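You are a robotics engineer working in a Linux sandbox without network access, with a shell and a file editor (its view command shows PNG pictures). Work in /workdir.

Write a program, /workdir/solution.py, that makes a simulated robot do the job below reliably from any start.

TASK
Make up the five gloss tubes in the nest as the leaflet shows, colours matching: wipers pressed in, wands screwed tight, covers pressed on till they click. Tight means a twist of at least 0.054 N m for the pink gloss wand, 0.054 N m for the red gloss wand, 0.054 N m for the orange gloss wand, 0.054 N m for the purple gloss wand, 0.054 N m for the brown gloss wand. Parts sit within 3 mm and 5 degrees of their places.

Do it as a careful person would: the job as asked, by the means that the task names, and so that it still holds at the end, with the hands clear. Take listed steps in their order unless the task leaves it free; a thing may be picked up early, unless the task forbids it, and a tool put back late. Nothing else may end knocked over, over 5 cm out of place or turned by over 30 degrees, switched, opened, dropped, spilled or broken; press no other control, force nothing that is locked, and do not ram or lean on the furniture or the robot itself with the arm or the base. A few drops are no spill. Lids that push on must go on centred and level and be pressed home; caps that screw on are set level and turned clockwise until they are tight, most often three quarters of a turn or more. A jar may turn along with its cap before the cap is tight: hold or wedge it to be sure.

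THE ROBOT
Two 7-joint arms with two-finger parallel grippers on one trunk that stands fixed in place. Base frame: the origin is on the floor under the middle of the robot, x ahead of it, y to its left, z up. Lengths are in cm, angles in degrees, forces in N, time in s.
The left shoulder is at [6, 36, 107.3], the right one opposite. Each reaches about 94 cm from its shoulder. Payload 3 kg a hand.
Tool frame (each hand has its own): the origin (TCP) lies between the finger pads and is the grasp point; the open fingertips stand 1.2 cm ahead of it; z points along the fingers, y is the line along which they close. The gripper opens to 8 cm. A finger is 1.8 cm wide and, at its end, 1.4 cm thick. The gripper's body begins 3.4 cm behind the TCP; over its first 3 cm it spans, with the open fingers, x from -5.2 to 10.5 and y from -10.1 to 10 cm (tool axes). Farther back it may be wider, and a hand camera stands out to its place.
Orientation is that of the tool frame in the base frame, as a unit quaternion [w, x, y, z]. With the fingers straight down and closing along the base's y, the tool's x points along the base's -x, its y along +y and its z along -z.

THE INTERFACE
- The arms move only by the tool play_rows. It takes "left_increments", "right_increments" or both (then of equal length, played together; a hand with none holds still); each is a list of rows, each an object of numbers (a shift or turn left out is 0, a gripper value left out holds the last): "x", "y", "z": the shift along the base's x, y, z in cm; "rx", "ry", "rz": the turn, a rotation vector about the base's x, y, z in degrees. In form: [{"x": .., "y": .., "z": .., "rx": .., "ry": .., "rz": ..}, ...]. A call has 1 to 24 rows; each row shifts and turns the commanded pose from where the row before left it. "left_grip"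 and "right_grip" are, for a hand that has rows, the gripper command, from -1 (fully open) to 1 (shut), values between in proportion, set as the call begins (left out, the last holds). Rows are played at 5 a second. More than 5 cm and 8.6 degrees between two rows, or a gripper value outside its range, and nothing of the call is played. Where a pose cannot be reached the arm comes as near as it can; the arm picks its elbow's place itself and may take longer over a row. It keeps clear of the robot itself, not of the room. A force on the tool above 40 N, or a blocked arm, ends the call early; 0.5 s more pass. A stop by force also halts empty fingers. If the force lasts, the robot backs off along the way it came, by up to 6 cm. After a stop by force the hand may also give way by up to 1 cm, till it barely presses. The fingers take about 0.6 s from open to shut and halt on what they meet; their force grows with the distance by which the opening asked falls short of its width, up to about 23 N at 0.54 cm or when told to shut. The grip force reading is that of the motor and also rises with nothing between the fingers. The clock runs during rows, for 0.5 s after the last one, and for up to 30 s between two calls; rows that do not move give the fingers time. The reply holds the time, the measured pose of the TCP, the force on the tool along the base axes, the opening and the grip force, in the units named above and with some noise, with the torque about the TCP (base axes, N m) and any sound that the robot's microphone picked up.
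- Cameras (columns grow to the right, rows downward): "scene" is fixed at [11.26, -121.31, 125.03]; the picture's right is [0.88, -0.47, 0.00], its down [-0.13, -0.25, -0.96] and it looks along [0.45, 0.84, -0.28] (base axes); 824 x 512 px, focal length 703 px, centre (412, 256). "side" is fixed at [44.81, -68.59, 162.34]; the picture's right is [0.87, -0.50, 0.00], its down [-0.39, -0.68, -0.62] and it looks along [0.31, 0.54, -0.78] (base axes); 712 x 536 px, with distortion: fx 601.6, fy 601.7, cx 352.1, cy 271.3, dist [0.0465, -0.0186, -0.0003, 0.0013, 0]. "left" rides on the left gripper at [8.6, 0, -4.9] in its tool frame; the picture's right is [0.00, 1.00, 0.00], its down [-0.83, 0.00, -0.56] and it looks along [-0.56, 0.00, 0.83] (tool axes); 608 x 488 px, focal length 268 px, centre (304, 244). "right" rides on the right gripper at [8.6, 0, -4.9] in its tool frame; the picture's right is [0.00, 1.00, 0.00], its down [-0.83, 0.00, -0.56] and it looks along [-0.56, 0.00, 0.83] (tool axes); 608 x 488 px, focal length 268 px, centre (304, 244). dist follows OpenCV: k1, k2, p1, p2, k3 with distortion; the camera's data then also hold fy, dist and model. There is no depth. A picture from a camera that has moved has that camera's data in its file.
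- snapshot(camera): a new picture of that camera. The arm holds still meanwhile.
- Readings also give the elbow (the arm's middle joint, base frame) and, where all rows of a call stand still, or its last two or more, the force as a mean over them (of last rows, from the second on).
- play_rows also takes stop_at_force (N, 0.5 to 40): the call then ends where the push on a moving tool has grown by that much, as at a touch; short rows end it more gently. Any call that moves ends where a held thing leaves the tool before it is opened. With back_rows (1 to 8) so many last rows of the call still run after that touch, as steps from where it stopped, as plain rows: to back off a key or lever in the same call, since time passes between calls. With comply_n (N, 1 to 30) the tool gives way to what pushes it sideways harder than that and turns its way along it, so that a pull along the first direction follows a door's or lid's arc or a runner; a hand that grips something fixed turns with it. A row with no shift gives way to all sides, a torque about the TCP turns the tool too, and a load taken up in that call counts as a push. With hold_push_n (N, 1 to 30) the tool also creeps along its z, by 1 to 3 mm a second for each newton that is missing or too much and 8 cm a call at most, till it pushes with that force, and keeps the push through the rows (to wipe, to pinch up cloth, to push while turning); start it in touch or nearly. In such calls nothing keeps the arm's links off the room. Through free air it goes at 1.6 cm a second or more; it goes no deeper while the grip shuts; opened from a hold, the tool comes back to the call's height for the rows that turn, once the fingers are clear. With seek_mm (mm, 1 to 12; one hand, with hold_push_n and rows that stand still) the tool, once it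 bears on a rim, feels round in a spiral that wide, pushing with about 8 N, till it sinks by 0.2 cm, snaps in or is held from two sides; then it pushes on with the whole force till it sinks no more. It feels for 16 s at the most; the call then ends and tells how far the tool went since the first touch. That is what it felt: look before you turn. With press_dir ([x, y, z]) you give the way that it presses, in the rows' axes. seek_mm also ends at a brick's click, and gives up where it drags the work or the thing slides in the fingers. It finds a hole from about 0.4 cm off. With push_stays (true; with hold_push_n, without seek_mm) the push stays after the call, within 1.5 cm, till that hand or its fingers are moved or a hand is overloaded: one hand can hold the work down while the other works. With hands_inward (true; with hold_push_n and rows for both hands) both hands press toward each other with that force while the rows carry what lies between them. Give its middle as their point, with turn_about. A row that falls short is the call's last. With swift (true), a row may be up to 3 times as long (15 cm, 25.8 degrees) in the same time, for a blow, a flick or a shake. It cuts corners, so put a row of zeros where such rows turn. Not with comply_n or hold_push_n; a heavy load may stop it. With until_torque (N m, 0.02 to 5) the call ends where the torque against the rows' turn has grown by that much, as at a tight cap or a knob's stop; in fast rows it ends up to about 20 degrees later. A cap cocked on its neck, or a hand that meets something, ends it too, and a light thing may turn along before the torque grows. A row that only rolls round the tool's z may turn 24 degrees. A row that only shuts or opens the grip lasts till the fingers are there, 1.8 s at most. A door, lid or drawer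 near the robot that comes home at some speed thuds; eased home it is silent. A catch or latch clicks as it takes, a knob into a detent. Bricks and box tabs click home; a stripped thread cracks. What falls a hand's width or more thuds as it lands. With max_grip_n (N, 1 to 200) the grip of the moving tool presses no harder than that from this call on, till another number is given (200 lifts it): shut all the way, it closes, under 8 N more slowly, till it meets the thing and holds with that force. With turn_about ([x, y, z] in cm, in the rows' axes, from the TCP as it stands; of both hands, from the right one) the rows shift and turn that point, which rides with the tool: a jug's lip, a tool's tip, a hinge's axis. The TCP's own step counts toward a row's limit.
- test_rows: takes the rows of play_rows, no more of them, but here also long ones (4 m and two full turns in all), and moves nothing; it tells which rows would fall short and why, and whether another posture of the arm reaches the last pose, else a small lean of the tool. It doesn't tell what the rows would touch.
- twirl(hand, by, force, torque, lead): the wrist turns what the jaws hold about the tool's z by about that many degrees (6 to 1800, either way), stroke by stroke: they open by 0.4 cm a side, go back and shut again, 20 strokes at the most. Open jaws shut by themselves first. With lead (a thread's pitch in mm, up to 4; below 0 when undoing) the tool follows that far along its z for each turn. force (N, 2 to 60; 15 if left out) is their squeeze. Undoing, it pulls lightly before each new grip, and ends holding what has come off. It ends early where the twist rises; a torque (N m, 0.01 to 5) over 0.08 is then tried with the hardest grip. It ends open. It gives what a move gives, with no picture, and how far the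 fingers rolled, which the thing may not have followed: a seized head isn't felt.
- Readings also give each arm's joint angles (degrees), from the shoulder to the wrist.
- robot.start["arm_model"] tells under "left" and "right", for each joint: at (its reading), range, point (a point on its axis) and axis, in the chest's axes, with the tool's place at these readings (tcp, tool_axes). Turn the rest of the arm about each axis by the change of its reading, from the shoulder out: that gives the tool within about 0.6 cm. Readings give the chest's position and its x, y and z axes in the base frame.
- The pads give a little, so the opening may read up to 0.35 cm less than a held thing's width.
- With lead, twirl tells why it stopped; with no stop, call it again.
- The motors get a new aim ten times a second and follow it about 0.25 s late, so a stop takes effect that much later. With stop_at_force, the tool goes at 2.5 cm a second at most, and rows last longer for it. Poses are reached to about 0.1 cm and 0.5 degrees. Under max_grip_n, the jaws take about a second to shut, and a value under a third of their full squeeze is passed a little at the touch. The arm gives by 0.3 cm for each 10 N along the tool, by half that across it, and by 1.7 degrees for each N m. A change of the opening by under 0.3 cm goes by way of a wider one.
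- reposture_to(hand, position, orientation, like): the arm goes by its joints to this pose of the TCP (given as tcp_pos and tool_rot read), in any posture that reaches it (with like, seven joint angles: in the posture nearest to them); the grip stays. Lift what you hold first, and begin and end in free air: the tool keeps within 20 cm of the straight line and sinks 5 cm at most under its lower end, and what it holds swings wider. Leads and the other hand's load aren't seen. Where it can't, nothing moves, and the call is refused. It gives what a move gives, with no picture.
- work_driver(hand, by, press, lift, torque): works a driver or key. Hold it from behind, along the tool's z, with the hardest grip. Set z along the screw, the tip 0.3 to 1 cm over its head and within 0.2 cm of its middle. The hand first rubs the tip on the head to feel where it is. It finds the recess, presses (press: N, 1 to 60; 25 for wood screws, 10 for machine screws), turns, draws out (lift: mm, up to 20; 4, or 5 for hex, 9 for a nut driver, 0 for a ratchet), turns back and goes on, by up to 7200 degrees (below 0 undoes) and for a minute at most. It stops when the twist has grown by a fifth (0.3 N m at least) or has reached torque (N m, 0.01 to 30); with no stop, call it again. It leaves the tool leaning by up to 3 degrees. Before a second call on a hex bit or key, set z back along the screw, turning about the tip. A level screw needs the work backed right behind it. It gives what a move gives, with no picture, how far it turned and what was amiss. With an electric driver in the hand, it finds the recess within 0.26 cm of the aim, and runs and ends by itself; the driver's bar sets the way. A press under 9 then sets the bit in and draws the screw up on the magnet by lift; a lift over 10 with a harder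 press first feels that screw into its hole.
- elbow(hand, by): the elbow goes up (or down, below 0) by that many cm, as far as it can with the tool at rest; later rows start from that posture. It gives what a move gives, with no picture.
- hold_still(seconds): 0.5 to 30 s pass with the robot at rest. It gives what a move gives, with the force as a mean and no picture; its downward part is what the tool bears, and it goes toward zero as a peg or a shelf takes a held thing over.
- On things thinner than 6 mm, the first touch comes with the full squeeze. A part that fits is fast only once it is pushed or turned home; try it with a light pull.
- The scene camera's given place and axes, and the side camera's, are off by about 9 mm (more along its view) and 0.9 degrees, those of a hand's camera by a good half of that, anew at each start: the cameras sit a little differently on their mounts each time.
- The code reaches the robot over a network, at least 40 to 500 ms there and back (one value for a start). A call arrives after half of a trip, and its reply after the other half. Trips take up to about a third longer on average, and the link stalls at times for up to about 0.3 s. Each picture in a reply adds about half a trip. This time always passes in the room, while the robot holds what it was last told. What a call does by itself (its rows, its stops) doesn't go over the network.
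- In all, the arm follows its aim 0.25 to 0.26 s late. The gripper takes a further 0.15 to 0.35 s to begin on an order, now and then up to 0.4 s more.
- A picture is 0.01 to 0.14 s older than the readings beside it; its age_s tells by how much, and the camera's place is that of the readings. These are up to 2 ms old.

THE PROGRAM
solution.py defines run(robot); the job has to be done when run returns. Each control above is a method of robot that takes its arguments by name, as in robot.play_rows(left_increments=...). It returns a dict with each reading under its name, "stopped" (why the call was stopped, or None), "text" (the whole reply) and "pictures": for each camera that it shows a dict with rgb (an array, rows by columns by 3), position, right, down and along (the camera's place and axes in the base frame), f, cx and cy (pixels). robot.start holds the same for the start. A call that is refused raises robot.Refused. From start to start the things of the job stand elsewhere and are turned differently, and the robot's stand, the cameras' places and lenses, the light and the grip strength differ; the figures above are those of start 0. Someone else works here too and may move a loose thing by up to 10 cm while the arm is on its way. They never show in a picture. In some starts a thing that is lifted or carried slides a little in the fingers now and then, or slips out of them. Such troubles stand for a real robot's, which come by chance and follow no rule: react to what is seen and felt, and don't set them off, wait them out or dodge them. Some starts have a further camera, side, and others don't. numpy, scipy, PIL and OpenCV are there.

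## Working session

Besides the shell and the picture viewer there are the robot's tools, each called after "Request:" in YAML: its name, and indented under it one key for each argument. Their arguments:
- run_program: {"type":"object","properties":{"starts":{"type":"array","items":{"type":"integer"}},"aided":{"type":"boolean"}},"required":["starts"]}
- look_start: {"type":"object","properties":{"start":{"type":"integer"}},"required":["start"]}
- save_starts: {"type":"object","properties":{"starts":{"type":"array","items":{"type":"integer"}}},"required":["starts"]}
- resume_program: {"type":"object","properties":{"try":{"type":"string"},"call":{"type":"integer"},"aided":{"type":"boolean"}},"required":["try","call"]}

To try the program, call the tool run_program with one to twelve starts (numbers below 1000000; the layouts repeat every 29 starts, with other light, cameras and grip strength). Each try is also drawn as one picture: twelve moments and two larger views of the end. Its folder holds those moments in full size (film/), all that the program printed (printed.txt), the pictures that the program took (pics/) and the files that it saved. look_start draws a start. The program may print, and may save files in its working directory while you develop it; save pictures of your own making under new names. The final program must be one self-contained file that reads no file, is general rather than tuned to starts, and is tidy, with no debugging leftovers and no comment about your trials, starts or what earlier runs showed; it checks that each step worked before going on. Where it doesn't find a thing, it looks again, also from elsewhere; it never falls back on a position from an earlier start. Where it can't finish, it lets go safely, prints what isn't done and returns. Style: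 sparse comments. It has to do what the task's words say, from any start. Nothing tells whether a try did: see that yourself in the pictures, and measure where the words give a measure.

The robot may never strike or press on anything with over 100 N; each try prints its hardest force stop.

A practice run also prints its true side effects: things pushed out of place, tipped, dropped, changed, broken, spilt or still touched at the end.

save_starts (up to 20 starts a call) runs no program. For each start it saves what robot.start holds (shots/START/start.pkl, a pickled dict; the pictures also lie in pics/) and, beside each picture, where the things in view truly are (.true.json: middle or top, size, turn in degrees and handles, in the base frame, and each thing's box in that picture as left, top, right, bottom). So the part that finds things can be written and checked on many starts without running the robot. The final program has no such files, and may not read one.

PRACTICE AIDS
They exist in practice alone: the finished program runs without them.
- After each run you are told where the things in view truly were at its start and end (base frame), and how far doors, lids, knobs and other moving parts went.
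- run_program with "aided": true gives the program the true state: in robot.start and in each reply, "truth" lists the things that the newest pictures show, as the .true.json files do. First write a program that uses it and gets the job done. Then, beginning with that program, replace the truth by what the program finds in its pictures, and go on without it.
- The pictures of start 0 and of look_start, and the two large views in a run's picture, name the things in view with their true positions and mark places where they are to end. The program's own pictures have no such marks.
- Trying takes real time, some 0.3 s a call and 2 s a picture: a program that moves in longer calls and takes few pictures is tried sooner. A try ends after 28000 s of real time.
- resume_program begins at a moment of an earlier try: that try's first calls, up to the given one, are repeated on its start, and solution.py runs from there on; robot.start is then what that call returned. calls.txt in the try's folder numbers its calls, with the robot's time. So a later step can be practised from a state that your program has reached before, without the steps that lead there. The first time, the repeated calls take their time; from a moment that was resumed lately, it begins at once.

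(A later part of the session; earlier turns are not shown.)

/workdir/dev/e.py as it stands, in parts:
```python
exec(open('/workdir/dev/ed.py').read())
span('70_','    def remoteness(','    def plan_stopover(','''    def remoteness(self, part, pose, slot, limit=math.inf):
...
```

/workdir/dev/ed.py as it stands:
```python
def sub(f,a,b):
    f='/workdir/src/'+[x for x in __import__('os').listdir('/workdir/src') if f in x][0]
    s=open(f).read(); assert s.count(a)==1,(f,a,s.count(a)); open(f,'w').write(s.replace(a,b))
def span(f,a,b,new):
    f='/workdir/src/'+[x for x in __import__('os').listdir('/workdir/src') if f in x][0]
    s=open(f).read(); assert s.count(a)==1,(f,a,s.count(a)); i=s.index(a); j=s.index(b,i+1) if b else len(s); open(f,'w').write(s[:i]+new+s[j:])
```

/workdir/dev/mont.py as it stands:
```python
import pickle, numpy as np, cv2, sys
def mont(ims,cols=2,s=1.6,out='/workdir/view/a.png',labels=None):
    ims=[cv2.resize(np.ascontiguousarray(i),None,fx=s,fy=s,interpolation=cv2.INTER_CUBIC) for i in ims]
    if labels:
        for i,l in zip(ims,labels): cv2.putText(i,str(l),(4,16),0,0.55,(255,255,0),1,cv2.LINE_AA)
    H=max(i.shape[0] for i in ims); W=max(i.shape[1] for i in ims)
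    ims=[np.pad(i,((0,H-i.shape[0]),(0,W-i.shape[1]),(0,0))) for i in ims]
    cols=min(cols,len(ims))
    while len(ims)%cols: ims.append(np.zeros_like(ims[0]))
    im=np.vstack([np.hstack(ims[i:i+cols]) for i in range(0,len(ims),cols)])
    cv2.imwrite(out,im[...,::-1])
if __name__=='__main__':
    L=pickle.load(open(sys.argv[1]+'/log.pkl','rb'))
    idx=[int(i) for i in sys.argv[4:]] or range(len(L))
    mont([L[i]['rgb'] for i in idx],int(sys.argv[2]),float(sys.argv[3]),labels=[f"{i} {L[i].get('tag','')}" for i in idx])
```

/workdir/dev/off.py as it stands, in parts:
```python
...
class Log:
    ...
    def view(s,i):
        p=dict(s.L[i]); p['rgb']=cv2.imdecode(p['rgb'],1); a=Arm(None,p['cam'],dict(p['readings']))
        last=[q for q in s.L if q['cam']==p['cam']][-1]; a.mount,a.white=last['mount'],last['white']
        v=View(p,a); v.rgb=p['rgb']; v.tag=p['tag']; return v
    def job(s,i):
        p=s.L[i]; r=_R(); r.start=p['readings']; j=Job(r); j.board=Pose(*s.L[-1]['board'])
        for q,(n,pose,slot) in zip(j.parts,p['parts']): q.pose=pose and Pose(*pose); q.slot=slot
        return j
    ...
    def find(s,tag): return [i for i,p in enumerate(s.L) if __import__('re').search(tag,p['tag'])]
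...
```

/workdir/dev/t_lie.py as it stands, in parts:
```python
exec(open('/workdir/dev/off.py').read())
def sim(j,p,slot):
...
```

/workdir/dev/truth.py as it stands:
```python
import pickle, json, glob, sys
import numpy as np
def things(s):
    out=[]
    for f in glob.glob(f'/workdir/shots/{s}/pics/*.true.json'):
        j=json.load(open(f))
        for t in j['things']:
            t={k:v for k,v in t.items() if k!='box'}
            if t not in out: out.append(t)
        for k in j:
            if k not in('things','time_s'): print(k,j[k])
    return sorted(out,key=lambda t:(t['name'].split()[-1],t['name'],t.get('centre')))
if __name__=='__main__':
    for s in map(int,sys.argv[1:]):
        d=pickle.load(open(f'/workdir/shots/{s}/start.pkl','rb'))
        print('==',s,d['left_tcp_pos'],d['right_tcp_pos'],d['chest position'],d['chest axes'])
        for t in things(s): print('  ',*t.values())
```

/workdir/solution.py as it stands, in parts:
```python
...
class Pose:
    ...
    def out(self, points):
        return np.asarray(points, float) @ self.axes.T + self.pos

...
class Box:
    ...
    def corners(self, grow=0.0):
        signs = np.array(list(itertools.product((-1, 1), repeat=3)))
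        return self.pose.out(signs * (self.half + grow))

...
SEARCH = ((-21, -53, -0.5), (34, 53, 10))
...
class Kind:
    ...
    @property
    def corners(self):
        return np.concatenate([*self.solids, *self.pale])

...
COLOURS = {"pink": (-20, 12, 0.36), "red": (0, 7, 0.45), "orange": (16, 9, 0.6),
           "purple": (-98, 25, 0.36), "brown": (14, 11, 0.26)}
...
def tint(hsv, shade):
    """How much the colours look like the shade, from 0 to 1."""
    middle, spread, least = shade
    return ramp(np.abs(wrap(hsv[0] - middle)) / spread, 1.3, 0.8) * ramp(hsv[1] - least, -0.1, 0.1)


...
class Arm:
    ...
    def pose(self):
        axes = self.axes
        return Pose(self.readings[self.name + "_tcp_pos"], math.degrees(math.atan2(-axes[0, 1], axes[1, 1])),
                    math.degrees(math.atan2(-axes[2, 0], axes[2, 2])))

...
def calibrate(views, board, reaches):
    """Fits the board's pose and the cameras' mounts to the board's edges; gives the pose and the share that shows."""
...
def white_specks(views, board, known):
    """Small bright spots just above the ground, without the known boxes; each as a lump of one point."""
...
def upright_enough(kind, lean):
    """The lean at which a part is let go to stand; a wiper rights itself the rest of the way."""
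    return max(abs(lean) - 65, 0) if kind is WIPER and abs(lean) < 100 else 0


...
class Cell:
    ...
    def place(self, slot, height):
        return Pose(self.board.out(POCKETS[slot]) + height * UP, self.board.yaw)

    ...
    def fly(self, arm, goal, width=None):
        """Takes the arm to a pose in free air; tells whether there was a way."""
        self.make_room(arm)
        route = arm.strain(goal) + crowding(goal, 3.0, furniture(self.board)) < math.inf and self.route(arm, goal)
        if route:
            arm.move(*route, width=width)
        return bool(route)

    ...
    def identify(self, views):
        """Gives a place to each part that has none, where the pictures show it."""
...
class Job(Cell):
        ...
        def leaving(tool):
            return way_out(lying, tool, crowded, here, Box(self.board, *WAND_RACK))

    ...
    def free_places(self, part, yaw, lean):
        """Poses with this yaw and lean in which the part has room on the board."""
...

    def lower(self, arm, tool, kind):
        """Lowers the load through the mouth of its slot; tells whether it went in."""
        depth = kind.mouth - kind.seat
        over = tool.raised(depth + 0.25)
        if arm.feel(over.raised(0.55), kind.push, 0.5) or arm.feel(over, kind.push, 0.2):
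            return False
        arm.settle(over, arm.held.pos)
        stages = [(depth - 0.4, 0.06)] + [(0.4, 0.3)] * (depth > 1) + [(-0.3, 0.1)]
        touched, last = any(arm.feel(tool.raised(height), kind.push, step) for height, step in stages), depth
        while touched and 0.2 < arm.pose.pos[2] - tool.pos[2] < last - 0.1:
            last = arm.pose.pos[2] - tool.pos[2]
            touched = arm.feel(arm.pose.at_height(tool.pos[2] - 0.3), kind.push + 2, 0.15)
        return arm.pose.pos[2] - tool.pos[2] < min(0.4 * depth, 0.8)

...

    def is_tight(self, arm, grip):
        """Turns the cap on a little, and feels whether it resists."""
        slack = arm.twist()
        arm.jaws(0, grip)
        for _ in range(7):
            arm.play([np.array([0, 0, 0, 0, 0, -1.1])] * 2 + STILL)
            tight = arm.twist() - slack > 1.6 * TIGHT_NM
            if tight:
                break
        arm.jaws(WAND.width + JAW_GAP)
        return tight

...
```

```bash
cd /workdir; sed -n 30,95p src/10_basics.py; cat src/30_board.py
```

```text
    return v / (np.linalg.norm(v, axis=-1, keepdims=True) + 1e-12)


def ramp(values, zero, one):
    return np.clip((values - zero) / (one - zero), 0, 1)


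def turn_matrix(vector):
    return Rotation.from_rotvec(vector, degrees=True).as_matrix()


def turn_between(first, second):
    return Rotation.from_matrix(second @ first.T).as_rotvec(degrees=True)


class Pose:
    def __init__(self, pos, yaw=0.0, lean=0.0):
        self.pos, self.yaw, self.lean = np.array(pos, float), float(yaw), float(lean)
        cy, sy = math.cos(math.radians(yaw)), math.sin(math.radians(yaw))
        cl, sl = math.cos(math.radians(lean)), math.sin(math.radians(lean))
        self.axes = np.array([[cy * cl, -sy, cy * sl], [sy * cl, cy, sy * sl], [-sl, 0.0, cl]])

    def out(self, points):
        return np.asarray(points, float) @ self.axes.T + self.pos

    def into(self, points):
        return (np.asarray(points, float) - self.pos) @ self.axes

    def shifted(self, by):
        return Pose(self.pos + by, self.yaw, self.lean)

    def raised(self, by):
        return self.shifted(by * UP)

    def at_height(self, z):
        return self.raised(z - self.pos[2])

    def carrying(self, held):
        return Pose(self.out(held.pos), self.yaw, self.lean + held.lean)

    def carrier(self, held):
        """The tool's pose that puts a thing, held so, at this pose."""
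        return Pose(Pose(self.pos, self.yaw, self.lean - held.lean).out(-held.pos), self.yaw, wrap(self.lean - held.lean))

    @property
    def plumb(self):
        return abs(self.axes[2, 2]) > 0.999


class Box:
    def __init__(self, pose, low, high):
        low, high = np.array(low, float), np.array(high, float)
        self.pose = Pose(pose.out((low + high) / 2), pose.yaw, pose.lean)
        self.half = np.abs(high - low) / 2

    def corners(self, grow=0.0):
        signs = np.array(list(itertools.product((-1, 1), repeat=3)))
        return self.pose.out(signs * (self.half + grow))

    def distance(self, points):
        over = np.abs(self.pose.into(points)) - self.half
        return np.linalg.norm(np.maximum(over, 0), axis=-1) + np.minimum(over.max(-1), 0)

    def skin(self, spacing):
        ticks = [np.linspace(-h, h, math.ceil(2 * h / spacing) + 1) for h in self.half]
        grid = np.stack(np.meshgrid(*ticks), -1).reshape(-1, 3)

# ---------------------------------------------------------------- finding the board

def guess_board(views):
    """Matches the dark board's outline on the light bench in a top-down mosaic."""
    cell = 0.5
    xs, ys = np.arange(5, 125, cell), np.arange(-85, 85, cell)
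    ground = np.stack(np.broadcast_arrays(xs[:, None], ys[None, :], BOARD_HEIGHT_GUESS), -1)
    mosaic, count = np.zeros(ground.shape[:2], np.float32), np.zeros(ground.shape[:2], np.float32)
    for view in views:
        grey = (view.light.mean(2) ** (1 / 2.2) * 255).astype(np.uint8)
        bright = cv2.threshold(grey, 0, 2, cv2.THRESH_OTSU)[1].astype(np.float32) - 1
        seen = view.shows(ground)
        mosaic += view.sample(view.project(ground), bright) * seen
        count += seen
    mosaic /= np.maximum(count, 1)
    ticks = np.arange(-42, 42.1, cell)
    patch = np.stack(np.broadcast_arrays(ticks[:, None], ticks[None, :], 0.0), -1)
    best_score, best = 0.45, None
    for yaw in range(-44, 45, 2):
        outside = (np.abs(Pose((0, 0, 0), yaw).into(patch)[..., :2]) - BOARD[1][:2]).max(-1)
        stencil = (np.sign(outside) * (np.abs(outside) < 3.2)).astype(np.float32)
        _, score, _, (j, i) = cv2.minMaxLoc(cv2.matchTemplate(mosaic, stencil / np.abs(stencil).sum(), cv2.TM_CCORR))
        if score > best_score:
            best_score, best = score, Pose((xs[i] + 42, ys[j] + 42, BOARD_HEIGHT_GUESS), yaw)
    return best


def board_edges():
    """Rows of: point, outward direction, sign of the step in brightness, whether it is a raised rim."""
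    rows = []
    shapes = [(BOARD, 1.5, 1, True), (NEST, 0.8, -1, True)]
    shapes += [(label, 0.6, -1, False) for label in BOARD_LABELS]
    shapes += [(label, 0.6, 1, False) for label in NEST_LABELS]
    for (low, high), spacing, sign, rim in shapes:
        for axis, end in itertools.product((0, 1), (-1, 1)):
            if (low, high) in NEST_LABELS and (axis, end) == (0, -1):
                continue
            for along in np.arange(low[1 - axis] + 0.4, high[1 - axis] - 0.39, spacing):
                point, outward = np.array(high, float), np.zeros(3)
                point[axis], point[1 - axis], outward[axis] = (high if end > 0 else low)[axis], along, end
                rows.append(np.r_[point - (0.04 + 0.05 * rim) * UP, outward, sign, rim])
    return np.array(rows)


def measure_board_edges(view, board, edges, reach_cm):
    """The edge points that show, their pixels and normals, and how many should show."""
    points, outward = board.out(edges[:, :3]), edges[:, 3:6] @ board.axes.T
    away = (unit(points - view.eye) * outward).sum(1)
    distance = np.linalg.norm(points - view.eye, axis=1)
    usable = view.shows(points, [Box(board, *NEST), Box(board, *WAND_RACK)], 8) & (distance < 50)
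    usable &= (edges[:, 7] == 0) | (away > 0.0)
    if reach_cm > 0.3:
        usable &= edges[:, 7] == 1
    if usable.sum() < 5:
        return np.zeros((0, 3)), np.zeros((0, 2)), np.zeros((0, 2)), 0
    edges, points, outward = edges[usable], points[usable], outward[usable]
    pixels = view.project(points)
    along = unit(view.project(points + 0.01 * np.cross(UP, outward)) - pixels)
    across = view.project(points + 0.01 * outward) - pixels
    normals = unit(across - along * (across * along).sum(1, keepdims=True))
    reach = np.maximum(reach_cm * view.focal / distance[usable], 1.5)
    offsets, colours = view.profiles(pixels, normals, math.ceil(reach.max()))
    grey = colours[..., 1]
    found, strength, index = peaks(offsets, slope(grey) * edges[:, 6:7], np.abs(offsets) <= reach[:, None])
    clear = strength > 0.12 * grey[np.arange(len(grey)), index]
    return edges[clear, :3], (pixels + found[:, None] * normals)[clear], normals[clear], len(clear)


def calibrate(views, board, reaches):
    """Fits the board's pose and the cameras' mounts to the board's edges; gives the pose and the share that shows."""
    arms = list(dict.fromkeys(view.arm for view in views))
    edges = board_edges()

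    def apply(values):
        for k, arm in enumerate(arms):
            arm.mount = values[4 + 6 * k:10 + 6 * k].copy()
        for view in views:
            view.set_mount(view.arm.mount)
        return Pose(values[:3], values[3])

    def misfit(values, measured):
        pose = apply(values)
        errors = [((view.project(pose.out(points)) - pixels) * normals).sum(1)
                  for view, (points, pixels, normals, _) in zip(views, measured)]
        return np.concatenate(errors + [0.5 * values[4:]])

    for reach in reaches:
        measured = [measure_board_edges(view, board, edges, reach) for view in views]
        start = np.concatenate([board.pos, [board.yaw]] + [arm.mount for arm in arms])
        board = apply(least_squares(misfit, start, args=(measured,), loss="cauchy", f_scale=2.5 * reach, max_nfev=12).x)
    return board, sum(len(points) for points, *_ in measured) / (1 + sum(expected for *_, expected in measured))
```

```bash
cd /workdir; awk 'length>124 {print FILENAME": "$0}' src/*.py
```

```text
src/20_arm.py:             worst = max(worst, (max(stretch - 65, 0) / 4) ** 2 + max(34 - stretch, 0) / 10 + 10 * max(-along / reach - 0.8, 0))
src/20_arm.py:             self.call("reposture_to", hand=self.name, position=self.rest.pos.tolist(), orientation=[w, x, y, z], like=self.posture)
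src/40_find.py:             amounts = amounts - np.linalg.solve(weighted @ slopes.T + 4 * np.eye(len(freedom)), weighted @ errors + 4 * amounts)
src/40_find.py:     guesses = [slid(by * down, turn) for by in np.arange(-0.3, part.kind.slide, 0.3) for turn in (0, -6, 6, -14, 14, -25, 25)]
src/40_find.py:         mine, others = tint(hsv, COLOURS[colour]), np.max([tint(hsv, COLOURS[name]) for name in COLOURS if name != colour], 0)
src/40_find.py:     grid = np.stack(np.meshgrid(*(np.arange(a, b, 0.2) for a, b in np.transpose(SEARCH)[:2]), 0.0, indexing="ij"), -1)[:, :, 0]
src/40_find.py:         turns += [(math.degrees(math.atan2(y, x)), math.degrees(math.acos(z))) for x, y, z in (axis, -axis) if abs(z) < 0.98]
src/50_plan.py:     return min((kind.width + 1.8 * math.sin(turn)) / math.cos(turn), kind.width * math.cos(turn) + kind.length * math.sin(turn))
src/60_cell.py: PEEKS = [(7, 0, 0), (-5, 0, 0), (3, 7, 0), (3, -7, 0), (0, 7, 0), (0, -7, 0), (0, 0, 6), (14, 6, 0), (14, -6, 0), (-13, 0, 0)]
src/60_cell.py:                 if self.fly(arm, Pose(self.board.out((x, y * arm.side, z)) + shift, self.board.yaw + yaw * arm.side, lean), 3.0):
src/60_cell.py:                 self.board, share = calibrate(near, guess_board(far + near) or self.board, (3, 2, 1.2, 0.6, 0.25, 0.12, 0.08))
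src/70_job.py:         plan = best_plan(self.arms, taken, pinched(kind, target, pinch), opening, lambda tool: leaving(tool)[0], arriving, self.ceiling)
src/70_job.py:         stages = [[self.place(slot, part.kind.seat)], self.free_places(part, pose.yaw, upright_enough(part.kind, pose.lean)), [pose]]
src/70_job.py:             if any(box.distance(shaft).min() < 1 for other in self.others(part, *self.column(slot)) for box in other.boxes()):
```

```bash
cd /workdir; python - <<'E'
exec(open('/workdir/dev/ed.py').read())
sub('20_arm','''            worst = max(worst, (max(stretch - 65, 0) / 4) ** 2 + max(34 - stretch, 0) / 10 + 10 * max(-along / reach - 0.8, 0))
''','''            bent_back = max(-along / reach - 0.8, 0)
            worst = max(worst, (max(stretch - 65, 0) / 4) ** 2 + max(34 - stretch, 0) / 10 + 10 * bent_back)
''')
sub('20_arm','''position=self.rest.pos.tolist(), orientation=[w, x, y, z], like=self.posture)''','''position=self.rest.pos.tolist(), orientation=[w, x, y, z],
                      like=self.posture)''')
sub('40_find','''            amounts = amounts - np.linalg.solve(weighted @ slopes.T + 4 * np.eye(len(freedom)), weighted @ errors + 4 * amounts)
''','''            stiffness = weighted @ slopes.T + 4 * np.eye(len(freedom))
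            amounts = amounts - np.linalg.solve(stiffness, weighted @ errors + 4 * amounts)
''')
sub('40_find','''np.arange(-0.3, part.kind.slide, 0.3) for turn in''','''np.arange(-0.3, part.kind.slide, 0.3)
               for turn in''')
sub('40_find','''        mine, others = tint(hsv, COLOURS[colour]), np.max(''','''        mine = tint(hsv, COLOURS[colour])
        others = np.max(''')
sub('40_find','''    grid = np.stack(np.meshgrid(*(np.arange(a, b, 0.2) for a, b in np.transpose(SEARCH)[:2]), 0.0, indexing="ij"), -1)[:, :, 0]
''','''    xs, ys, _ = (np.arange(a, b, 0.2) for a, b in zip(*SEARCH))
    grid = np.stack(np.broadcast_arrays(xs[:, None], ys[None, :], 0.0), -1)
''')
sub('40_find','''math.degrees(math.acos(z))) for x, y, z in (axis, -axis)''','''math.degrees(math.acos(z)))
                  for x, y, z in (axis, -axis)''')
sub('50_plan','''    return min((kind.width + 1.8 * math.sin(turn)) / math.cos(turn), kind.width * math.cos(turn) + kind.length * math.sin(turn))
''','''    sin, cos = math.sin(turn), math.cos(turn)
    return min((kind.width + 1.8 * sin) / cos, kind.width * cos + kind.length * sin)
''')
sub('60_cell','''(0, 0, 6), (14, 6, 0)''','''(0, 0, 6),
         (14, 6, 0)''')
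sub('60_cell','''                if self.fly(arm, Pose(self.board.out((x, y * arm.side, z)) + shift, self.board.yaw + yaw * arm.side, lean), 3.0):
''','''                stand = Pose(self.board.out((x, y * arm.side, z)) + shift, self.board.yaw + yaw * arm.side, lean)
                if self.fly(arm, stand, 3.0):
''')
sub('60_cell',''' or self.board, (3, 2, 1.2, 0.6, 0.25, 0.12, 0.08))''',''' or self.board)''')
sub('30_board','def calibrate(views, board, reaches):','def calibrate(views, board):')
sub('30_board','    for reach in reaches:','    for reach in (3, 2, 1.2, 0.6, 0.25, 0.12, 0.08):')
sub('70_job','''opening, lambda tool: leaving(tool)[0], arriving, self.ceiling)''','''opening,
                         lambda tool: leaving(tool)[0], arriving, self.ceiling)''')
sub('70_job','''        stages = [[self.place(slot, part.kind.seat)], self.free_places(part, pose.yaw, upright_enough(part.kind, pose.lean)), [pose]]
''','''        standing = self.free_places(part, pose.yaw, upright_enough(part.kind, pose.lean))
        stages = [[self.place(slot, part.kind.seat)], standing, [pose]]
''')
sub('70_job','    def lower(self, arm, tool, kind):','    @staticmethod\n    def lower(arm, tool, kind):')
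sub('70_job','    def is_tight(self, arm, grip):','    @staticmethod\n    def is_tight(arm, grip):')
sub('10_basics','''    def corners(self, grow=0.0):
        signs = np.array(list(itertools.product((-1, 1), repeat=3)))
        return self.pose.out(signs * (self.half + grow))''','''    def corners(self):
        return self.pose.out(np.array(list(itertools.product((-1, 1), repeat=3))) * self.half)''')
E
grep -n "corners(" src/*.py; cat src/*.py > solution.py; python -c "import solution"; grep -n -B3 '^# ------' solution.py | grep -c '^[0-9]*-$'; grep -c '^# -----' solution.py; python - <<'E'
exec(open('/workdir/dev/off.py').read())
g=Log('036_start150'); I=g.find('^survey')[:16]; V=[g.view(i) for i in I]
j=g.job(I[0]); j.identify(V); print(sum(bool(p.pose) for p in j.parts), len(white_specks(V,j.board,[])))
E
cp -r src /tmp/src_037
```

```text
src/10_basics.py:85:    def corners(self):
src/15_parts.py:42:    def corners(self):
src/70_job.py:43:        raised = [box for box in self.obstacles(part) if box.corners()[:, 2].max() > self.board.pos[2] + 0.1]
18
10
20 8
```

```bash
cd /workdir; python - <<'E'
import glob
for f in sorted(glob.glob('src/*.py'))[1:]:
    s=open(f).read(); open(f,'w').write('\n\n'+s.strip('\n')+'\n')
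E
cat src/*.py > solution.py; python -c "import solution"; md5sum solution.py; rm -rf /tmp/src_037; cp -r src /tmp/src_037
```

```text
618ba03a4887cc0cb99eafe3507da81a  solution.py
```

Request:
run_program:
  starts: [232,235,238,241,244,247,250,253,256,259]

```text
start 232: the program ran to its end; ended at 1861 s after 1000 calls; force stops 0; side effects: none; picture: runs/037_start232/film.png
truly, at the start (base frame, cm): pink gloss tube middle [64.0, 2.5, 79.6], turned 45.0 degrees; red gloss tube middle [58.9, 27.1, 78.7], turned 8.0 degrees; orange gloss tube middle [52.2, -19.1, 78.7], turned -18.0 degrees; purple gloss tube middle [55.9, -3.7, 79.6], turned -119.0 degrees; brown gloss tube middle [58.2, -12.0, 79.6], turned 124.0 degrees; wiper middle [60.5, 18.5, 77.7], turned 90.0 degrees; pink gloss wand middle [75.5, -32.5, 80.2], turned 90.0 degrees; pink cover middle [90.1, -42.2, 76.1], turned -86.0 degrees; wiper middle [65.5, 18.5, 77.7], turned 90.0 degrees; red gloss wand middle [60.5, -32.5, 80.2], turned 90.0 degrees; red cover middle [83.2, -10.9, 77.6], turned -103.0 degrees; wiper middle [70.5, 18.5, 77.7], turned 90.0 degrees; orange gloss wand middle [80.5, -32.5, 80.2], turned 90.0 degrees; orange cover middle [65.4, -36.3, 77.6], turned -59.0 degrees; wiper middle [75.5, 18.5, 77.7], turned 90.0 degrees; purple gloss wand middle [65.5, -32.5, 80.2], turned 90.0 degrees
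truly, at the end (base frame, cm): pink gloss tube middle [72.6, -1.0, 80.4], turned 0.0 degrees; red gloss tube middle [72.6, -6.0, 80.4], turned 0.0 degrees; orange gloss tube middle [72.5, -11.0, 80.4], turned 0.0 degrees; purple gloss tube middle [72.5, -16.0, 80.4], turned -91.0 degrees; brown gloss tube middle [72.5, -21.0, 80.4], turned 90.0 degrees; wiper middle [72.5, -21.0, 83.7], turned 44.0 degrees; pink gloss wand middle [72.6, -1.0, 81.2], turned 120.0 degrees; pink cover middle [72.6, -1.0, 84.6], turned -150.0 degrees; wiper middle [72.5, -16.0, 83.7], turned 88.0 degrees; red gloss wand middle [72.6, -6.0, 81.2], turned -170.0 degrees; red cover middle [72.6, -6.0, 84.6], turned 180.0 degrees; wiper middle [72.5, -11.0, 83.7], turned 138.0 degrees; orange gloss wand middle [72.5, -11.0, 81.2], turned 150.0 degrees; orange cover middle [72.5, -11.0, 84.6], turned -74.0 degrees; wiper middle [72.6, -6.0, 83.7], turned 91.0 degrees; purple gloss wand middle [72.5, -16.0, 81.2], turned 104.0 degrees
All five tubes are made up.

start 235: the program ran to its end; ended at 1746 s after 918 calls; force stops 0; side effects: none; picture: runs/037_start235/film.png
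truly, at the start (base frame, cm): pink gloss tube middle [74.3, 13.9, 79.6], turned -85.0 degrees; red gloss tube middle [54.8, 33.2, 78.7], turned 48.0 degrees; orange gloss tube middle [53.2, -14.0, 79.6], turned 69.0 degrees; purple gloss tube middle [46.1, 5.9, 79.6], turned 31.0 degrees; brown gloss tube middle [67.5, 31.4, 78.7], turned 67.0 degrees; wiper middle [50.5, 23.5, 77.7], turned 90.0 degrees; pink gloss wand middle [65.5, -27.5, 80.2], turned 90.0 degrees; pink cover middle [42.3, -21.5, 76.7], turned 32.0 degrees; wiper middle [55.5, 23.5, 77.7], turned 90.0 degrees; red gloss wand middle [50.5, -27.5, 80.2], turned 90.0 degrees; red cover middle [66.2, -31.9, 77.6], turned -80.0 degrees; wiper middle [60.5, 23.5, 77.7], turned 90.0 degrees; orange gloss wand middle [70.5, -27.5, 80.2], turned 90.0 degrees; orange cover middle [55.7, -40.4, 77.6], turned 94.0 degrees; wiper middle [65.5, 23.5, 77.7], turned 90.0 degrees; purple gloss wand middle [55.5, -27.5, 80.2], turned 90.0 degrees
truly, at the end (base frame, cm): pink gloss tube middle [62.5, 4.0, 80.4], turned -180.0 degrees; red gloss tube middle [62.5, -1.0, 80.4], turned 0.0 degrees; orange gloss tube middle [62.5, -6.0, 80.4], turned -1.0 degrees; purple gloss tube middle [62.5, -11.0, 80.4], turned 0.0 degrees; brown gloss tube middle [62.5, -16.0, 80.4], turned -1.0 degrees; wiper middle [62.5, -16.0, 83.7], turned 33.0 degrees; pink gloss wand middle [62.5, 4.0, 81.2], turned 105.0 degrees; pink cover middle [62.5, 4.0, 84.6], turned 137.0 degrees; wiper middle [62.5, -11.0, 83.7], turned 90.0 degrees; red gloss wand middle [62.5, -1.0, 81.2], turned 165.0 degrees; red cover middle [62.5, -1.0, 84.6], turned -92.0 degrees; wiper middle [62.5, -6.0, 83.7], turned 90.0 degrees; orange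 gloss wand middle [62.5, -6.0, 81.2], turned 165.0 degrees; orange cover middle [62.5, -6.0, 84.6], turned 122.0 degrees; wiper middle [62.5, -1.0, 83.7], turned 87.0 degrees; purple gloss wand middle [62.5, -11.0, 81.2], turned 120.0 degrees
All five tubes are made up.

start 238: the program ran to its end; ended at 2152 s after 1286 calls; force stops 0; side effects: none; picture: runs/037_start238/film.png
truly, at the start (base frame, cm): pink gloss tube middle [40.9, 34.8, 76.0], turned 90.0 degrees; red gloss tube middle [38.7, 4.7, 79.6], turned -172.0 degrees; orange gloss tube middle [44.9, -2.0, 79.6], turned 88.0 degrees; purple gloss tube middle [36.4, -13.0, 79.6], turned -150.0 degrees; brown gloss tube middle [32.5, 18.8, 78.7], turned 54.0 degrees; wiper middle [40.5, 23.5, 77.7], turned 90.0 degrees; pink gloss wand middle [55.5, -27.5, 80.2], turned 90.0 degrees; pink cover middle [35.8, -6.4, 77.6], turned -163.0 degrees; wiper middle [45.5, 23.5, 77.7], turned 90.0 degrees; red gloss wand middle [40.5, -27.5, 80.2], turned 90.0 degrees; red cover middle [63.1, -11.0, 77.6], turned -124.0 degrees; wiper middle [50.5, 23.5, 77.7], turned 90.0 degrees; orange gloss wand middle [60.5, -27.5, 80.2], turned 90.0 degrees; orange cover middle [55.0, -32.1, 77.6], turned -48.0 degrees; wiper middle [55.5, 23.5, 77.7], turned 90.0 degrees; purple gloss wand middle [45.5, -27.5, 80.2], turned 90.0 degrees
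truly, at the end (base frame, cm): pink gloss tube middle [52.5, 4.0, 80.4], turned 180.0 degrees; red gloss tube middle [52.5, -1.0, 80.4], turned 180.0 degrees; orange gloss tube middle [52.5, -6.0, 80.4], turned 90.0 degrees; purple gloss tube middle [52.5, -11.0, 80.4], turned -180.0 degrees; brown gloss tube middle [52.5, -16.0, 80.4], turned 0.0 degrees; wiper middle [52.5, -6.0, 83.7], turned 115.0 degrees; pink gloss wand middle [52.5, 4.0, 81.2], turned 124.0 degrees; pink cover middle [52.5, 4.0, 84.6], turned -133.0 degrees; wiper middle [52.5, -11.0, 83.7], turned 91.0 degrees; red gloss wand middle [52.5, -1.0, 81.2], turned 179.0 degrees; red cover middle [52.5, -1.0, 84.6], turned -65.0 degrees; wiper middle [52.5, -16.0, 83.7], turned 50.0 degrees; orange gloss wand middle [52.5, -6.0, 81.2], turned 169.0 degrees; orange cover middle [52.5, -6.0, 84.6], turned -62.0 degrees; wiper middle [52.5, -1.0, 83.7], turned 90.0 degrees; purple gloss wand middle [52.5, -11.0, 81.2], turned 135.0 degrees
pink tube: no hand can get at it
brown cover: it is no longer where it was
brown cover: no hand can get at it
brown cover: the fingers met something
All five tubes are made up.

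start 241: the program ran to its end; ended at 1718 s after 909 calls; force stops 0; side effects: none; picture: runs/037_start241/film.png
truly, at the start (base frame, cm): pink gloss tube middle [65.4, 27.5, 79.6], turned 177.0 degrees; red gloss tube middle [59.8, 4.9, 79.6], turned 65.0 degrees; orange gloss tube middle [31.8, 30.5, 78.7], turned -3.0 degrees; purple gloss tube middle [43.9, 20.3, 79.6], turned -3.0 degrees; brown gloss tube middle [59.1, 10.3, 79.6], turned -152.0 degrees; wiper middle [40.5, 33.5, 77.7], turned 90.0 degrees; pink gloss wand middle [55.5, -17.5, 80.2], turned 90.0 degrees; pink cover middle [31.1, -27.1, 76.7], turned -180.0 degrees; wiper middle [45.5, 33.5, 77.7], turned 90.0 degrees; red gloss wand middle [40.5, -17.5, 80.2], turned 90.0 degrees; red cover middle [65.1, -35.6, 76.7], turned -79.0 degrees; wiper middle [50.5, 33.5, 77.7], turned 90.0 degrees; orange gloss wand middle [60.5, -17.5, 80.2], turned 90.0 degrees; orange cover middle [54.8, -22.3, 77.6], turned -70.0 degrees; wiper middle [55.5, 33.5, 77.7], turned 90.0 degrees; purple gloss wand middle [45.5, -17.5, 80.2], turned 90.0 degrees
truly, at the end (base frame, cm): pink gloss tube middle [52.5, 14.0, 80.4], turned 89.0 degrees; red gloss tube middle [52.5, 9.0, 80.4], turned -1.0 degrees; orange gloss tube middle [52.5, 4.0, 80.4], turned -1.0 degrees; purple gloss tube middle [52.5, -1.0, 80.4], turned -1.0 degrees; brown gloss tube middle [52.5, -6.0, 80.4], turned 180.0 degrees; wiper middle [52.5, 14.0, 83.7], turned 123.0 degrees; pink gloss wand middle [52.5, 14.0, 81.2], turned 104.0 degrees; pink cover middle [52.5, 14.0, 84.6], turned -89.0 degrees; wiper middle [52.5, 9.0, 83.7], turned 90.0 degrees; red gloss wand middle [52.5, 9.0, 81.2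], turned -166.0 degrees; red cover middle [52.5, 9.0, 84.6], turned -34.0 degrees; wiper middle [52.5, -6.0, 83.7], turned 89.0 degrees; orange gloss wand middle [52.5, 4.0, 81.2], turned 179.0 degrees; orange cover middle [52.5, 4.0, 84.6], turned -70.0 degrees; wiper middle [52.5, -1.0, 83.7], turned 84.0 degrees; purple gloss wand middle [52.5, -1.0, 81.2], turned 119.0 degrees
All five tubes are made up.

start 244: the program ran to its end; ended at 1930 s after 1014 calls; force stops 0; side effects: none; picture: runs/037_start244/film.png
truly, at the start (base frame, cm): pink gloss tube middle [47.6, -9.5, 79.6], turned 164.0 degrees; red gloss tube middle [43.6, 37.7, 78.7], turned -133.0 degrees; orange gloss tube middle [65.6, 7.7, 79.6], turned -169.0 degrees; purple gloss tube middle [64.9, 13.6, 79.6], turned 164.0 degrees; brown gloss tube middle [48.6, 13.2, 79.6], turned -42.0 degrees; wiper middle [45.5, 28.5, 77.7], turned 90.0 degrees; pink gloss wand middle [60.5, -22.5, 80.2], turned 90.0 degrees; pink cover middle [49.5, -4.9, 77.6], turned -82.0 degrees; wiper middle [50.5, 28.5, 77.7], turned 90.0 degrees; red gloss wand middle [45.5, -22.5, 80.2], turned 90.0 degrees; red cover middle [43.3, -39.7, 76.7], turned -155.0 degrees; wiper middle [55.5, 28.5, 77.7], turned 90.0 degrees; orange gloss wand middle [65.5, -22.5, 80.2], turned 90.0 degrees; orange cover middle [44.0, -14.9, 77.6], turned 71.0 degrees; wiper middle [60.5, 28.5, 77.7], turned 90.0 degrees; purple gloss wand middle [50.5, -22.5, 80.2], turned 90.0 degrees
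truly, at the end (base frame, cm): pink gloss tube middle [57.5, 9.0, 80.4], turned 90.0 degrees; red gloss tube middle [57.5, 4.0, 80.4], turned 179.0 degrees; orange gloss tube middle [57.5, -1.0, 80.4], turned 179.0 degrees; purple gloss tube middle [57.5, -6.0, 80.4], turned 180.0 degrees; brown gloss tube middle [57.5, -11.0, 80.4], turned -90.0 degrees; wiper middle [57.5, 9.0, 83.7], turned 89.0 degrees; pink gloss wand middle [57.5, 9.0, 81.2], turned 120.0 degrees; pink cover middle [57.5, 9.0, 84.6], turned 10.0 degrees; wiper middle [57.5, -11.0, 83.7], turned 90.0 degrees; red gloss wand middle [57.5, 4.0, 81.2], turned -166.0 degrees; red cover middle [57.5, 4.0, 84.6], turned -17.0 degrees; wiper middle [57.5, -6.0, 83.7], turned 76.0 degrees; orange gloss wand middle [57.5, -1.0, 81.2], turned 165.0 degrees; orange cover middle [57.5, -1.0, 84.6], turned 41.0 degrees; wiper middle [57.5, -1.0, 83.7], turned 89.0 degrees; purple gloss wand middle [57.5, -6.0, 81.2], turned 120.0 degrees
red cover: it slipped out of the fingers
All five tubes are made up.

start 247: the program ran to its end; ended at 1819 s after 1020 calls; force stops 0; side effects: none; picture: runs/037_start247/film.png
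truly, at the start (base frame, cm): pink gloss tube middle [84.5, -11.2, 78.1], turned 178.0 degrees; red gloss tube middle [75.6, 1.4, 79.6], turned -156.0 degrees; orange gloss tube middle [57.3, -12.3, 79.6], turned 179.0 degrees; purple gloss tube middle [68.1, 27.4, 78.7], turned -131.0 degrees; brown gloss tube middle [50.5, -10.7, 79.6], turned -180.0 degrees; wiper middle [55.5, 18.5, 77.7], turned 90.0 degrees; pink gloss wand middle [70.5, -32.5, 80.2], turned 90.0 degrees; pink cover middle [50.9, -29.6, 77.6], turned -130.0 degrees; wiper middle [60.5, 18.5, 77.7], turned 90.0 degrees; red gloss wand middle [55.5, -32.5, 80.2], turned 90.0 degrees; red cover middle [55.8, -25.8, 77.6], turned 139.0 degrees; wiper middle [65.5, 18.5, 77.7], turned 90.0 degrees; orange gloss wand middle [75.5, -32.5, 80.2], turned 90.0 degrees; orange cover middle [67.1, -45.1, 77.6], turned -15.0 degrees; wiper middle [70.5, 18.5, 77.7], turned 90.0 degrees; purple gloss wand middle [60.5, -32.5, 80.2], turned 90.0 degrees
truly, at the end (base frame, cm): pink gloss tube middle [67.5, -1.0, 80.4], turned 180.0 degrees; red gloss tube middle [67.5, -6.0, 80.4], turned -90.0 degrees; orange gloss tube middle [67.5, -10.9, 80.4], turned -90.0 degrees; purple gloss tube middle [67.5, -15.9, 80.4], turned 90.0 degrees; brown gloss tube middle [67.5, -21.0, 80.4], turned -92.0 degrees; wiper middle [67.5, -21.0, 83.7], turned 9.0 degrees; pink gloss wand middle [67.5, -1.0, 81.2], turned 120.0 degrees; pink cover middle [67.5, -1.0, 84.6], turned -29.0 degrees; wiper middle [67.5, -15.9, 83.7], turned 44.0 degrees; red gloss wand middle [67.5, -6.0, 81.2], turned 172.0 degrees; red cover middle [67.5, -6.0, 84.6], turned 120.0 degrees; wiper middle [67.5, -10.9, 83.7], turned 89.0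 degrees; orange gloss wand middle [67.5, -10.9, 81.2], turned 150.0 degrees; orange cover middle [67.5, -10.9, 84.6], turned -15.0 degrees; wiper middle [67.5, -6.0, 83.7], turned 89.0 degrees; purple gloss wand middle [67.5, -15.9, 81.2], turned 106.0 degrees
red cover: it slipped out of the fingers
All five tubes are made up.

start 250: the program ran to its end; ended at 2102 s after 1131 calls; force stops 0; side effects: none; picture: runs/037_start250/film.png
truly, at the start (base frame, cm): pink gloss tube middle [49.6, 26.1, 78.7], turned 67.0 degrees; red gloss tube middle [53.8, 5.7, 79.6], turned 124.0 degrees; orange gloss tube middle [74.5, 0.5, 78.1], turned 90.0 degrees; purple gloss tube middle [41.8, 13.0, 79.6], turned 50.0 degrees; brown gloss tube middle [38.0, 17.0, 78.7], turned 164.0 degrees; wiper middle [45.5, 18.5, 77.7], turned 90.0 degrees; pink gloss wand middle [60.5, -32.5, 80.2], turned 90.0 degrees; pink cover middle [65.2, -45.5, 77.6], turned 82.0 degrees; wiper middle [50.5, 18.5, 77.7], turned 90.0 degrees; red gloss wand middle [45.5, -32.5, 80.2], turned 90.0 degrees; red cover middle [43.4, -52.3, 76.7], turned -87.0 degrees; wiper middle [55.5, 18.5, 77.7], turned 90.0 degrees; orange gloss wand middle [65.5, -32.5, 80.2], turned 90.0 degrees; orange cover middle [45.3, -47.7, 76.1], turned -180.0 degrees; wiper middle [60.5, 18.5, 77.7], turned 90.0 degrees; purple gloss wand middle [50.5, -32.5, 80.2], turned 90.0 degrees
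truly, at the end (base frame, cm): pink gloss tube middle [57.5, -1.0, 80.4], turned -1.0 degrees; red gloss tube middle [57.5, -6.0, 80.4], turned 90.0 degrees; orange gloss tube middle [57.5, -11.0, 80.4], turned 90.0 degrees; purple gloss tube middle [57.4, -16.0, 80.4], turned 0.0 degrees; brown gloss tube middle [57.5, -21.0, 80.4], turned 90.0 degrees; wiper middle [57.4, -16.0, 83.7], turned 90.0 degrees; pink gloss wand middle [57.5, -1.0, 81.2], turned 119.0 degrees; pink cover middle [57.5, -1.0, 84.6], turned 116.0 degrees; wiper middle [57.5, -11.0, 83.7], turned 88.0 degrees; red gloss wand middle [57.5, -6.0, 81.2], turned 165.0 degrees; red cover middle [57.5, -6.0, 84.6], turned -27.0 degrees; wiper middle [57.5, -21.0, 83.7], turned 45.0 degrees; orange gloss wand middle [57.5, -11.0, 81.2], turned 165.0 degrees; orange cover middle [57.5, -11.0, 84.6], turned -165.0 degrees; wiper middle [57.5, -6.0, 83.7], turned 91.0 degrees; purple gloss wand middle [57.4, -16.0, 81.2], turned 105.0 degrees
All five tubes are made up.

start 253: the program ran to its end; ended at 1687 s after 952 calls; force stops 0; side effects: none; picture: runs/037_start253/film.png
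truly, at the start (base frame, cm): pink gloss tube middle [69.2, 5.9, 79.6], turned 111.0 degrees; red gloss tube middle [42.4, 6.0, 78.7], turned 23.0 degrees; orange gloss tube middle [54.6, 14.1, 79.6], turned -19.0 degrees; purple gloss tube middle [51.1, 9.1, 79.6], turned 79.0 degrees; brown gloss tube middle [75.3, 22.5, 79.6], turned -129.0 degrees; wiper middle [50.5, 33.5, 77.7], turned 90.0 degrees; pink gloss wand middle [65.5, -17.5, 80.2], turned 90.0 degrees; pink cover middle [74.3, -35.5, 76.7], turned -22.0 degrees; wiper middle [55.5, 33.5, 77.7], turned 90.0 degrees; red gloss wand middle [50.5, -17.5, 80.2], turned 90.0 degrees; red cover middle [46.0, -24.5, 77.6], turned -113.0 degrees; wiper middle [60.5, 33.5, 77.7], turned 90.0 degrees; orange gloss wand middle [70.5, -17.5, 80.2], turned 90.0 degrees; orange cover middle [85.1, -26.3, 76.7], turned 40.0 degrees; wiper middle [65.5, 33.5, 77.7], turned 90.0 degrees; purple gloss wand middle [55.5, -17.5, 80.2], turned 90.0 degrees
truly, at the end (base frame, cm): pink gloss tube middle [62.5, 14.0, 80.4], turned -180.0 degrees; red gloss tube middle [62.5, 9.0, 80.4], turned 0.0 degrees; orange gloss tube middle [62.5, 4.0, 80.4], turned -1.0 degrees; purple gloss tube middle [62.5, -1.0, 80.4], turned 90.0 degrees; brown gloss tube middle [62.5, -6.0, 80.4], turned 180.0 degrees; wiper middle [62.5, -6.0, 83.7], turned 89.0 degrees; pink gloss wand middle [62.5, 14.0, 81.2], turned 121.0 degrees; pink cover middle [62.5, 14.0, 84.6], turned 22.0 degrees; wiper middle [62.5, -1.0, 83.7], turned 89.0 degrees; red gloss wand middle [62.5, 9.0, 81.2], turned 180.0 degrees; red cover middle [62.5, 9.0, 84.6], turned -51.0 degrees; wiper middle [62.5, 4.0, 83.7], turned 90.0 degrees; orange gloss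 wand middle [62.5, 4.0, 81.2], turned 164.0 degrees; orange cover middle [62.5, 4.0, 84.6], turned 100.0 degrees; wiper middle [62.5, 9.0, 83.7], turned 88.0 degrees; purple gloss wand middle [62.5, -1.0, 81.2], turned 120.0 degrees
All five tubes are made up.

start 256: the program ran to its end; ended at 1671 s after 914 calls; force stops 0; side effects: none; picture: runs/037_start256/film.png
truly, at the start (base frame, cm): pink gloss tube middle [42.8, -11.6, 78.7], turned 119.0 degrees; red gloss tube middle [62.1, 32.6, 78.7], turned -91.0 degrees; orange gloss tube middle [54.2, -6.5, 79.6], turned 99.0 degrees; purple gloss tube middle [43.1, 22.6, 78.7], turned 66.0 degrees; brown gloss tube middle [71.3, 5.2, 79.6], turned -11.0 degrees; wiper middle [50.5, 23.5, 77.7], turned 90.0 degrees; pink gloss wand middle [65.5, -27.5, 80.2], turned 90.0 degrees; pink cover middle [69.3, -16.3, 77.6], turned -137.0 degrees; wiper middle [55.5, 23.5, 77.7], turned 90.0 degrees; red gloss wand middle [50.5, -27.5, 80.2], turned 90.0 degrees; red cover middle [60.0, -38.8, 77.6], turned 6.0 degrees; wiper middle [60.5, 23.5, 77.7], turned 90.0 degrees; orange gloss wand middle [70.5, -27.5, 80.2], turned 90.0 degrees; orange cover middle [43.5, -42.3, 76.1], turned -42.0 degrees; wiper middle [65.5, 23.5, 77.7], turned 90.0 degrees; purple gloss wand middle [55.5, -27.5, 80.2], turned 90.0 degrees
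truly, at the end (base frame, cm): pink gloss tube middle [62.5, 4.0, 80.4], turned 89.0 degrees; red gloss tube middle [62.5, -1.0, 80.4], turned -90.0 degrees; orange gloss tube middle [62.5, -6.0, 80.4], turned 88.0 degrees; purple gloss tube middle [62.5, -11.0, 80.4], turned 88.0 degrees; brown gloss tube middle [62.5, -16.0, 80.4], turned -2.0 degrees; wiper middle [62.5, -16.0, 83.7], turned 42.0 degrees; pink gloss wand middle [62.5, 4.0, 81.2], turned 103.0 degrees; pink cover middle [62.5, 4.0, 84.6], turned 163.0 degrees; wiper middle [62.5, -11.0, 83.7], turned 90.0 degrees; red gloss wand middle [62.5, -1.0, 81.2], turned 171.0 degrees; red cover middle [62.5, -1.0, 84.6], turned 5.0 degrees; wiper middle [62.5, -6.0, 83.7], turned 87.0 degrees; orange gloss wand middle [62.5, -6.0, 81.2], turned 164.0 degrees; orange cover middle [62.5, -6.0, 84.6], turned 165.0 degrees; wiper middle [62.5, -1.0, 83.7], turned 90.0 degrees; purple gloss wand middle [62.5, -11.0, 81.2], turned 118.0 degrees
All five tubes are made up.

start 259: the program ran to its end; ended at 1715 s after 926 calls; force stops 0; side effects: none; picture: runs/037_start259/film.png
truly, at the start (base frame, cm): pink gloss tube middle [57.4, 30.2, 79.6], turned 167.0 degrees; red gloss tube middle [44.6, 9.1, 79.6], turned 122.0 degrees; orange gloss tube middle [54.4, 40.9, 78.7], turned -47.0 degrees; purple gloss tube middle [45.2, 33.1, 79.6], turned -165.0 degrees; brown gloss tube middle [50.4, -5.9, 79.6], turned 148.0 degrees; wiper middle [50.5, 33.5, 77.7], turned 90.0 degrees; pink gloss wand middle [65.5, -17.5, 80.2], turned 90.0 degrees; pink cover middle [45.9, -6.8, 77.6], turned -32.0 degrees; wiper middle [55.5, 33.5, 77.7], turned 90.0 degrees; red gloss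 wand middle [50.5, -17.5, 80.2], turned 90.0 degrees; red cover middle [57.5, -30.4, 77.6], turned 160.0 degrees; wiper middle [60.5, 33.5, 77.7], turned 90.0 degrees; orange gloss wand middle [70.5, -17.5, 80.2], turned 90.0 degrees; orange cover middle [71.0, 6.8, 77.6], turned 43.0 degrees; wiper middle [65.5, 33.5, 77.7], turned 90.0 degrees; purple gloss wand middle [55.5, -17.5, 80.2], turned 90.0 degrees
truly, at the end (base frame, cm): pink gloss tube middle [62.5, 14.0, 80.4], turned 90.0 degrees; red gloss tube middle [62.6, 9.0, 80.4], turned 90.0 degrees; orange gloss tube middle [62.5, 4.0, 80.4], turned -91.0 degrees; purple gloss tube middle [62.5, -1.0, 80.4], turned 180.0 degrees; brown gloss tube middle [62.5, -6.0, 80.4], turned 179.0 degrees; wiper middle [62.5, -6.0, 83.7], turned 87.0 degrees; pink gloss wand middle [62.5, 14.0, 81.2], turned 120.0 degrees; pink cover middle [62.5, 14.0, 84.6], turned 0.0 degrees; wiper middle [62.5, -1.0, 83.7], turned 90.0 degrees; red gloss wand middle [62.6, 9.0, 81.2], turned 180.0 degrees; red cover middle [62.6, 9.0, 84.6], turned -166.0 degrees; wiper middle [62.5, 4.0, 83.7], turned 91.0 degrees; orange gloss wand middle [62.5, 4.0, 81.2], turned 164.0 degrees; orange cover middle [62.5, 4.0, 84.6], turned 133.0 degrees; wiper middle [62.6, 9.0, 83.7], turned 92.0 degrees; purple gloss wand middle [62.5, -1.0, 81.2], turned 120.0 degrees
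All five tubes are made up.
```

```bash
cd /workdir; ls runs/037_start238 runs/037_start238/film; ls runs/037_start238/pics | tail -6; python - <<'E'
import glob,json
f=sorted(glob.glob('/workdir/runs/037_start238/pics/*.json'))
print(len(f)); print(open(f[-1]).read()[:500] if f else '')
E
tail -3 runs/037_start238/calls.txt | cut -c1-250; grep -c -i 'snap\b\|click' runs/037_start238/calls.txt
```

```text
runs/037_start238:
calls.txt
film
film.png
pics
printed.txt
solution.py

runs/037_start238/film:
00_0s.png
01_51s.png
02_129s.png
03_193s.png
04_303s.png
05_466s.png
06_710s.png
07_950s.png
08_1232s.png
09_1473s.png
10_1818s.png
11_2152s.png
973_right.json
973_right.png
984_right.json
984_right.png
987_right.json
987_right.png
201
{"position": [50.22, -14.72, 96.81], "right": [-0.9659, 0.259, 0.0049], "down": [0.2168, 0.7976, 0.563], "along": [0.142, 0.5448, -0.8265], "f": 268.5, "cx": 304.0, "cy": 244.0, "age_s": 0.02}
1284 2145.8 s test_rows
1285 2151.1 s play_rows
1286 2151.9 s play_rows
0
```

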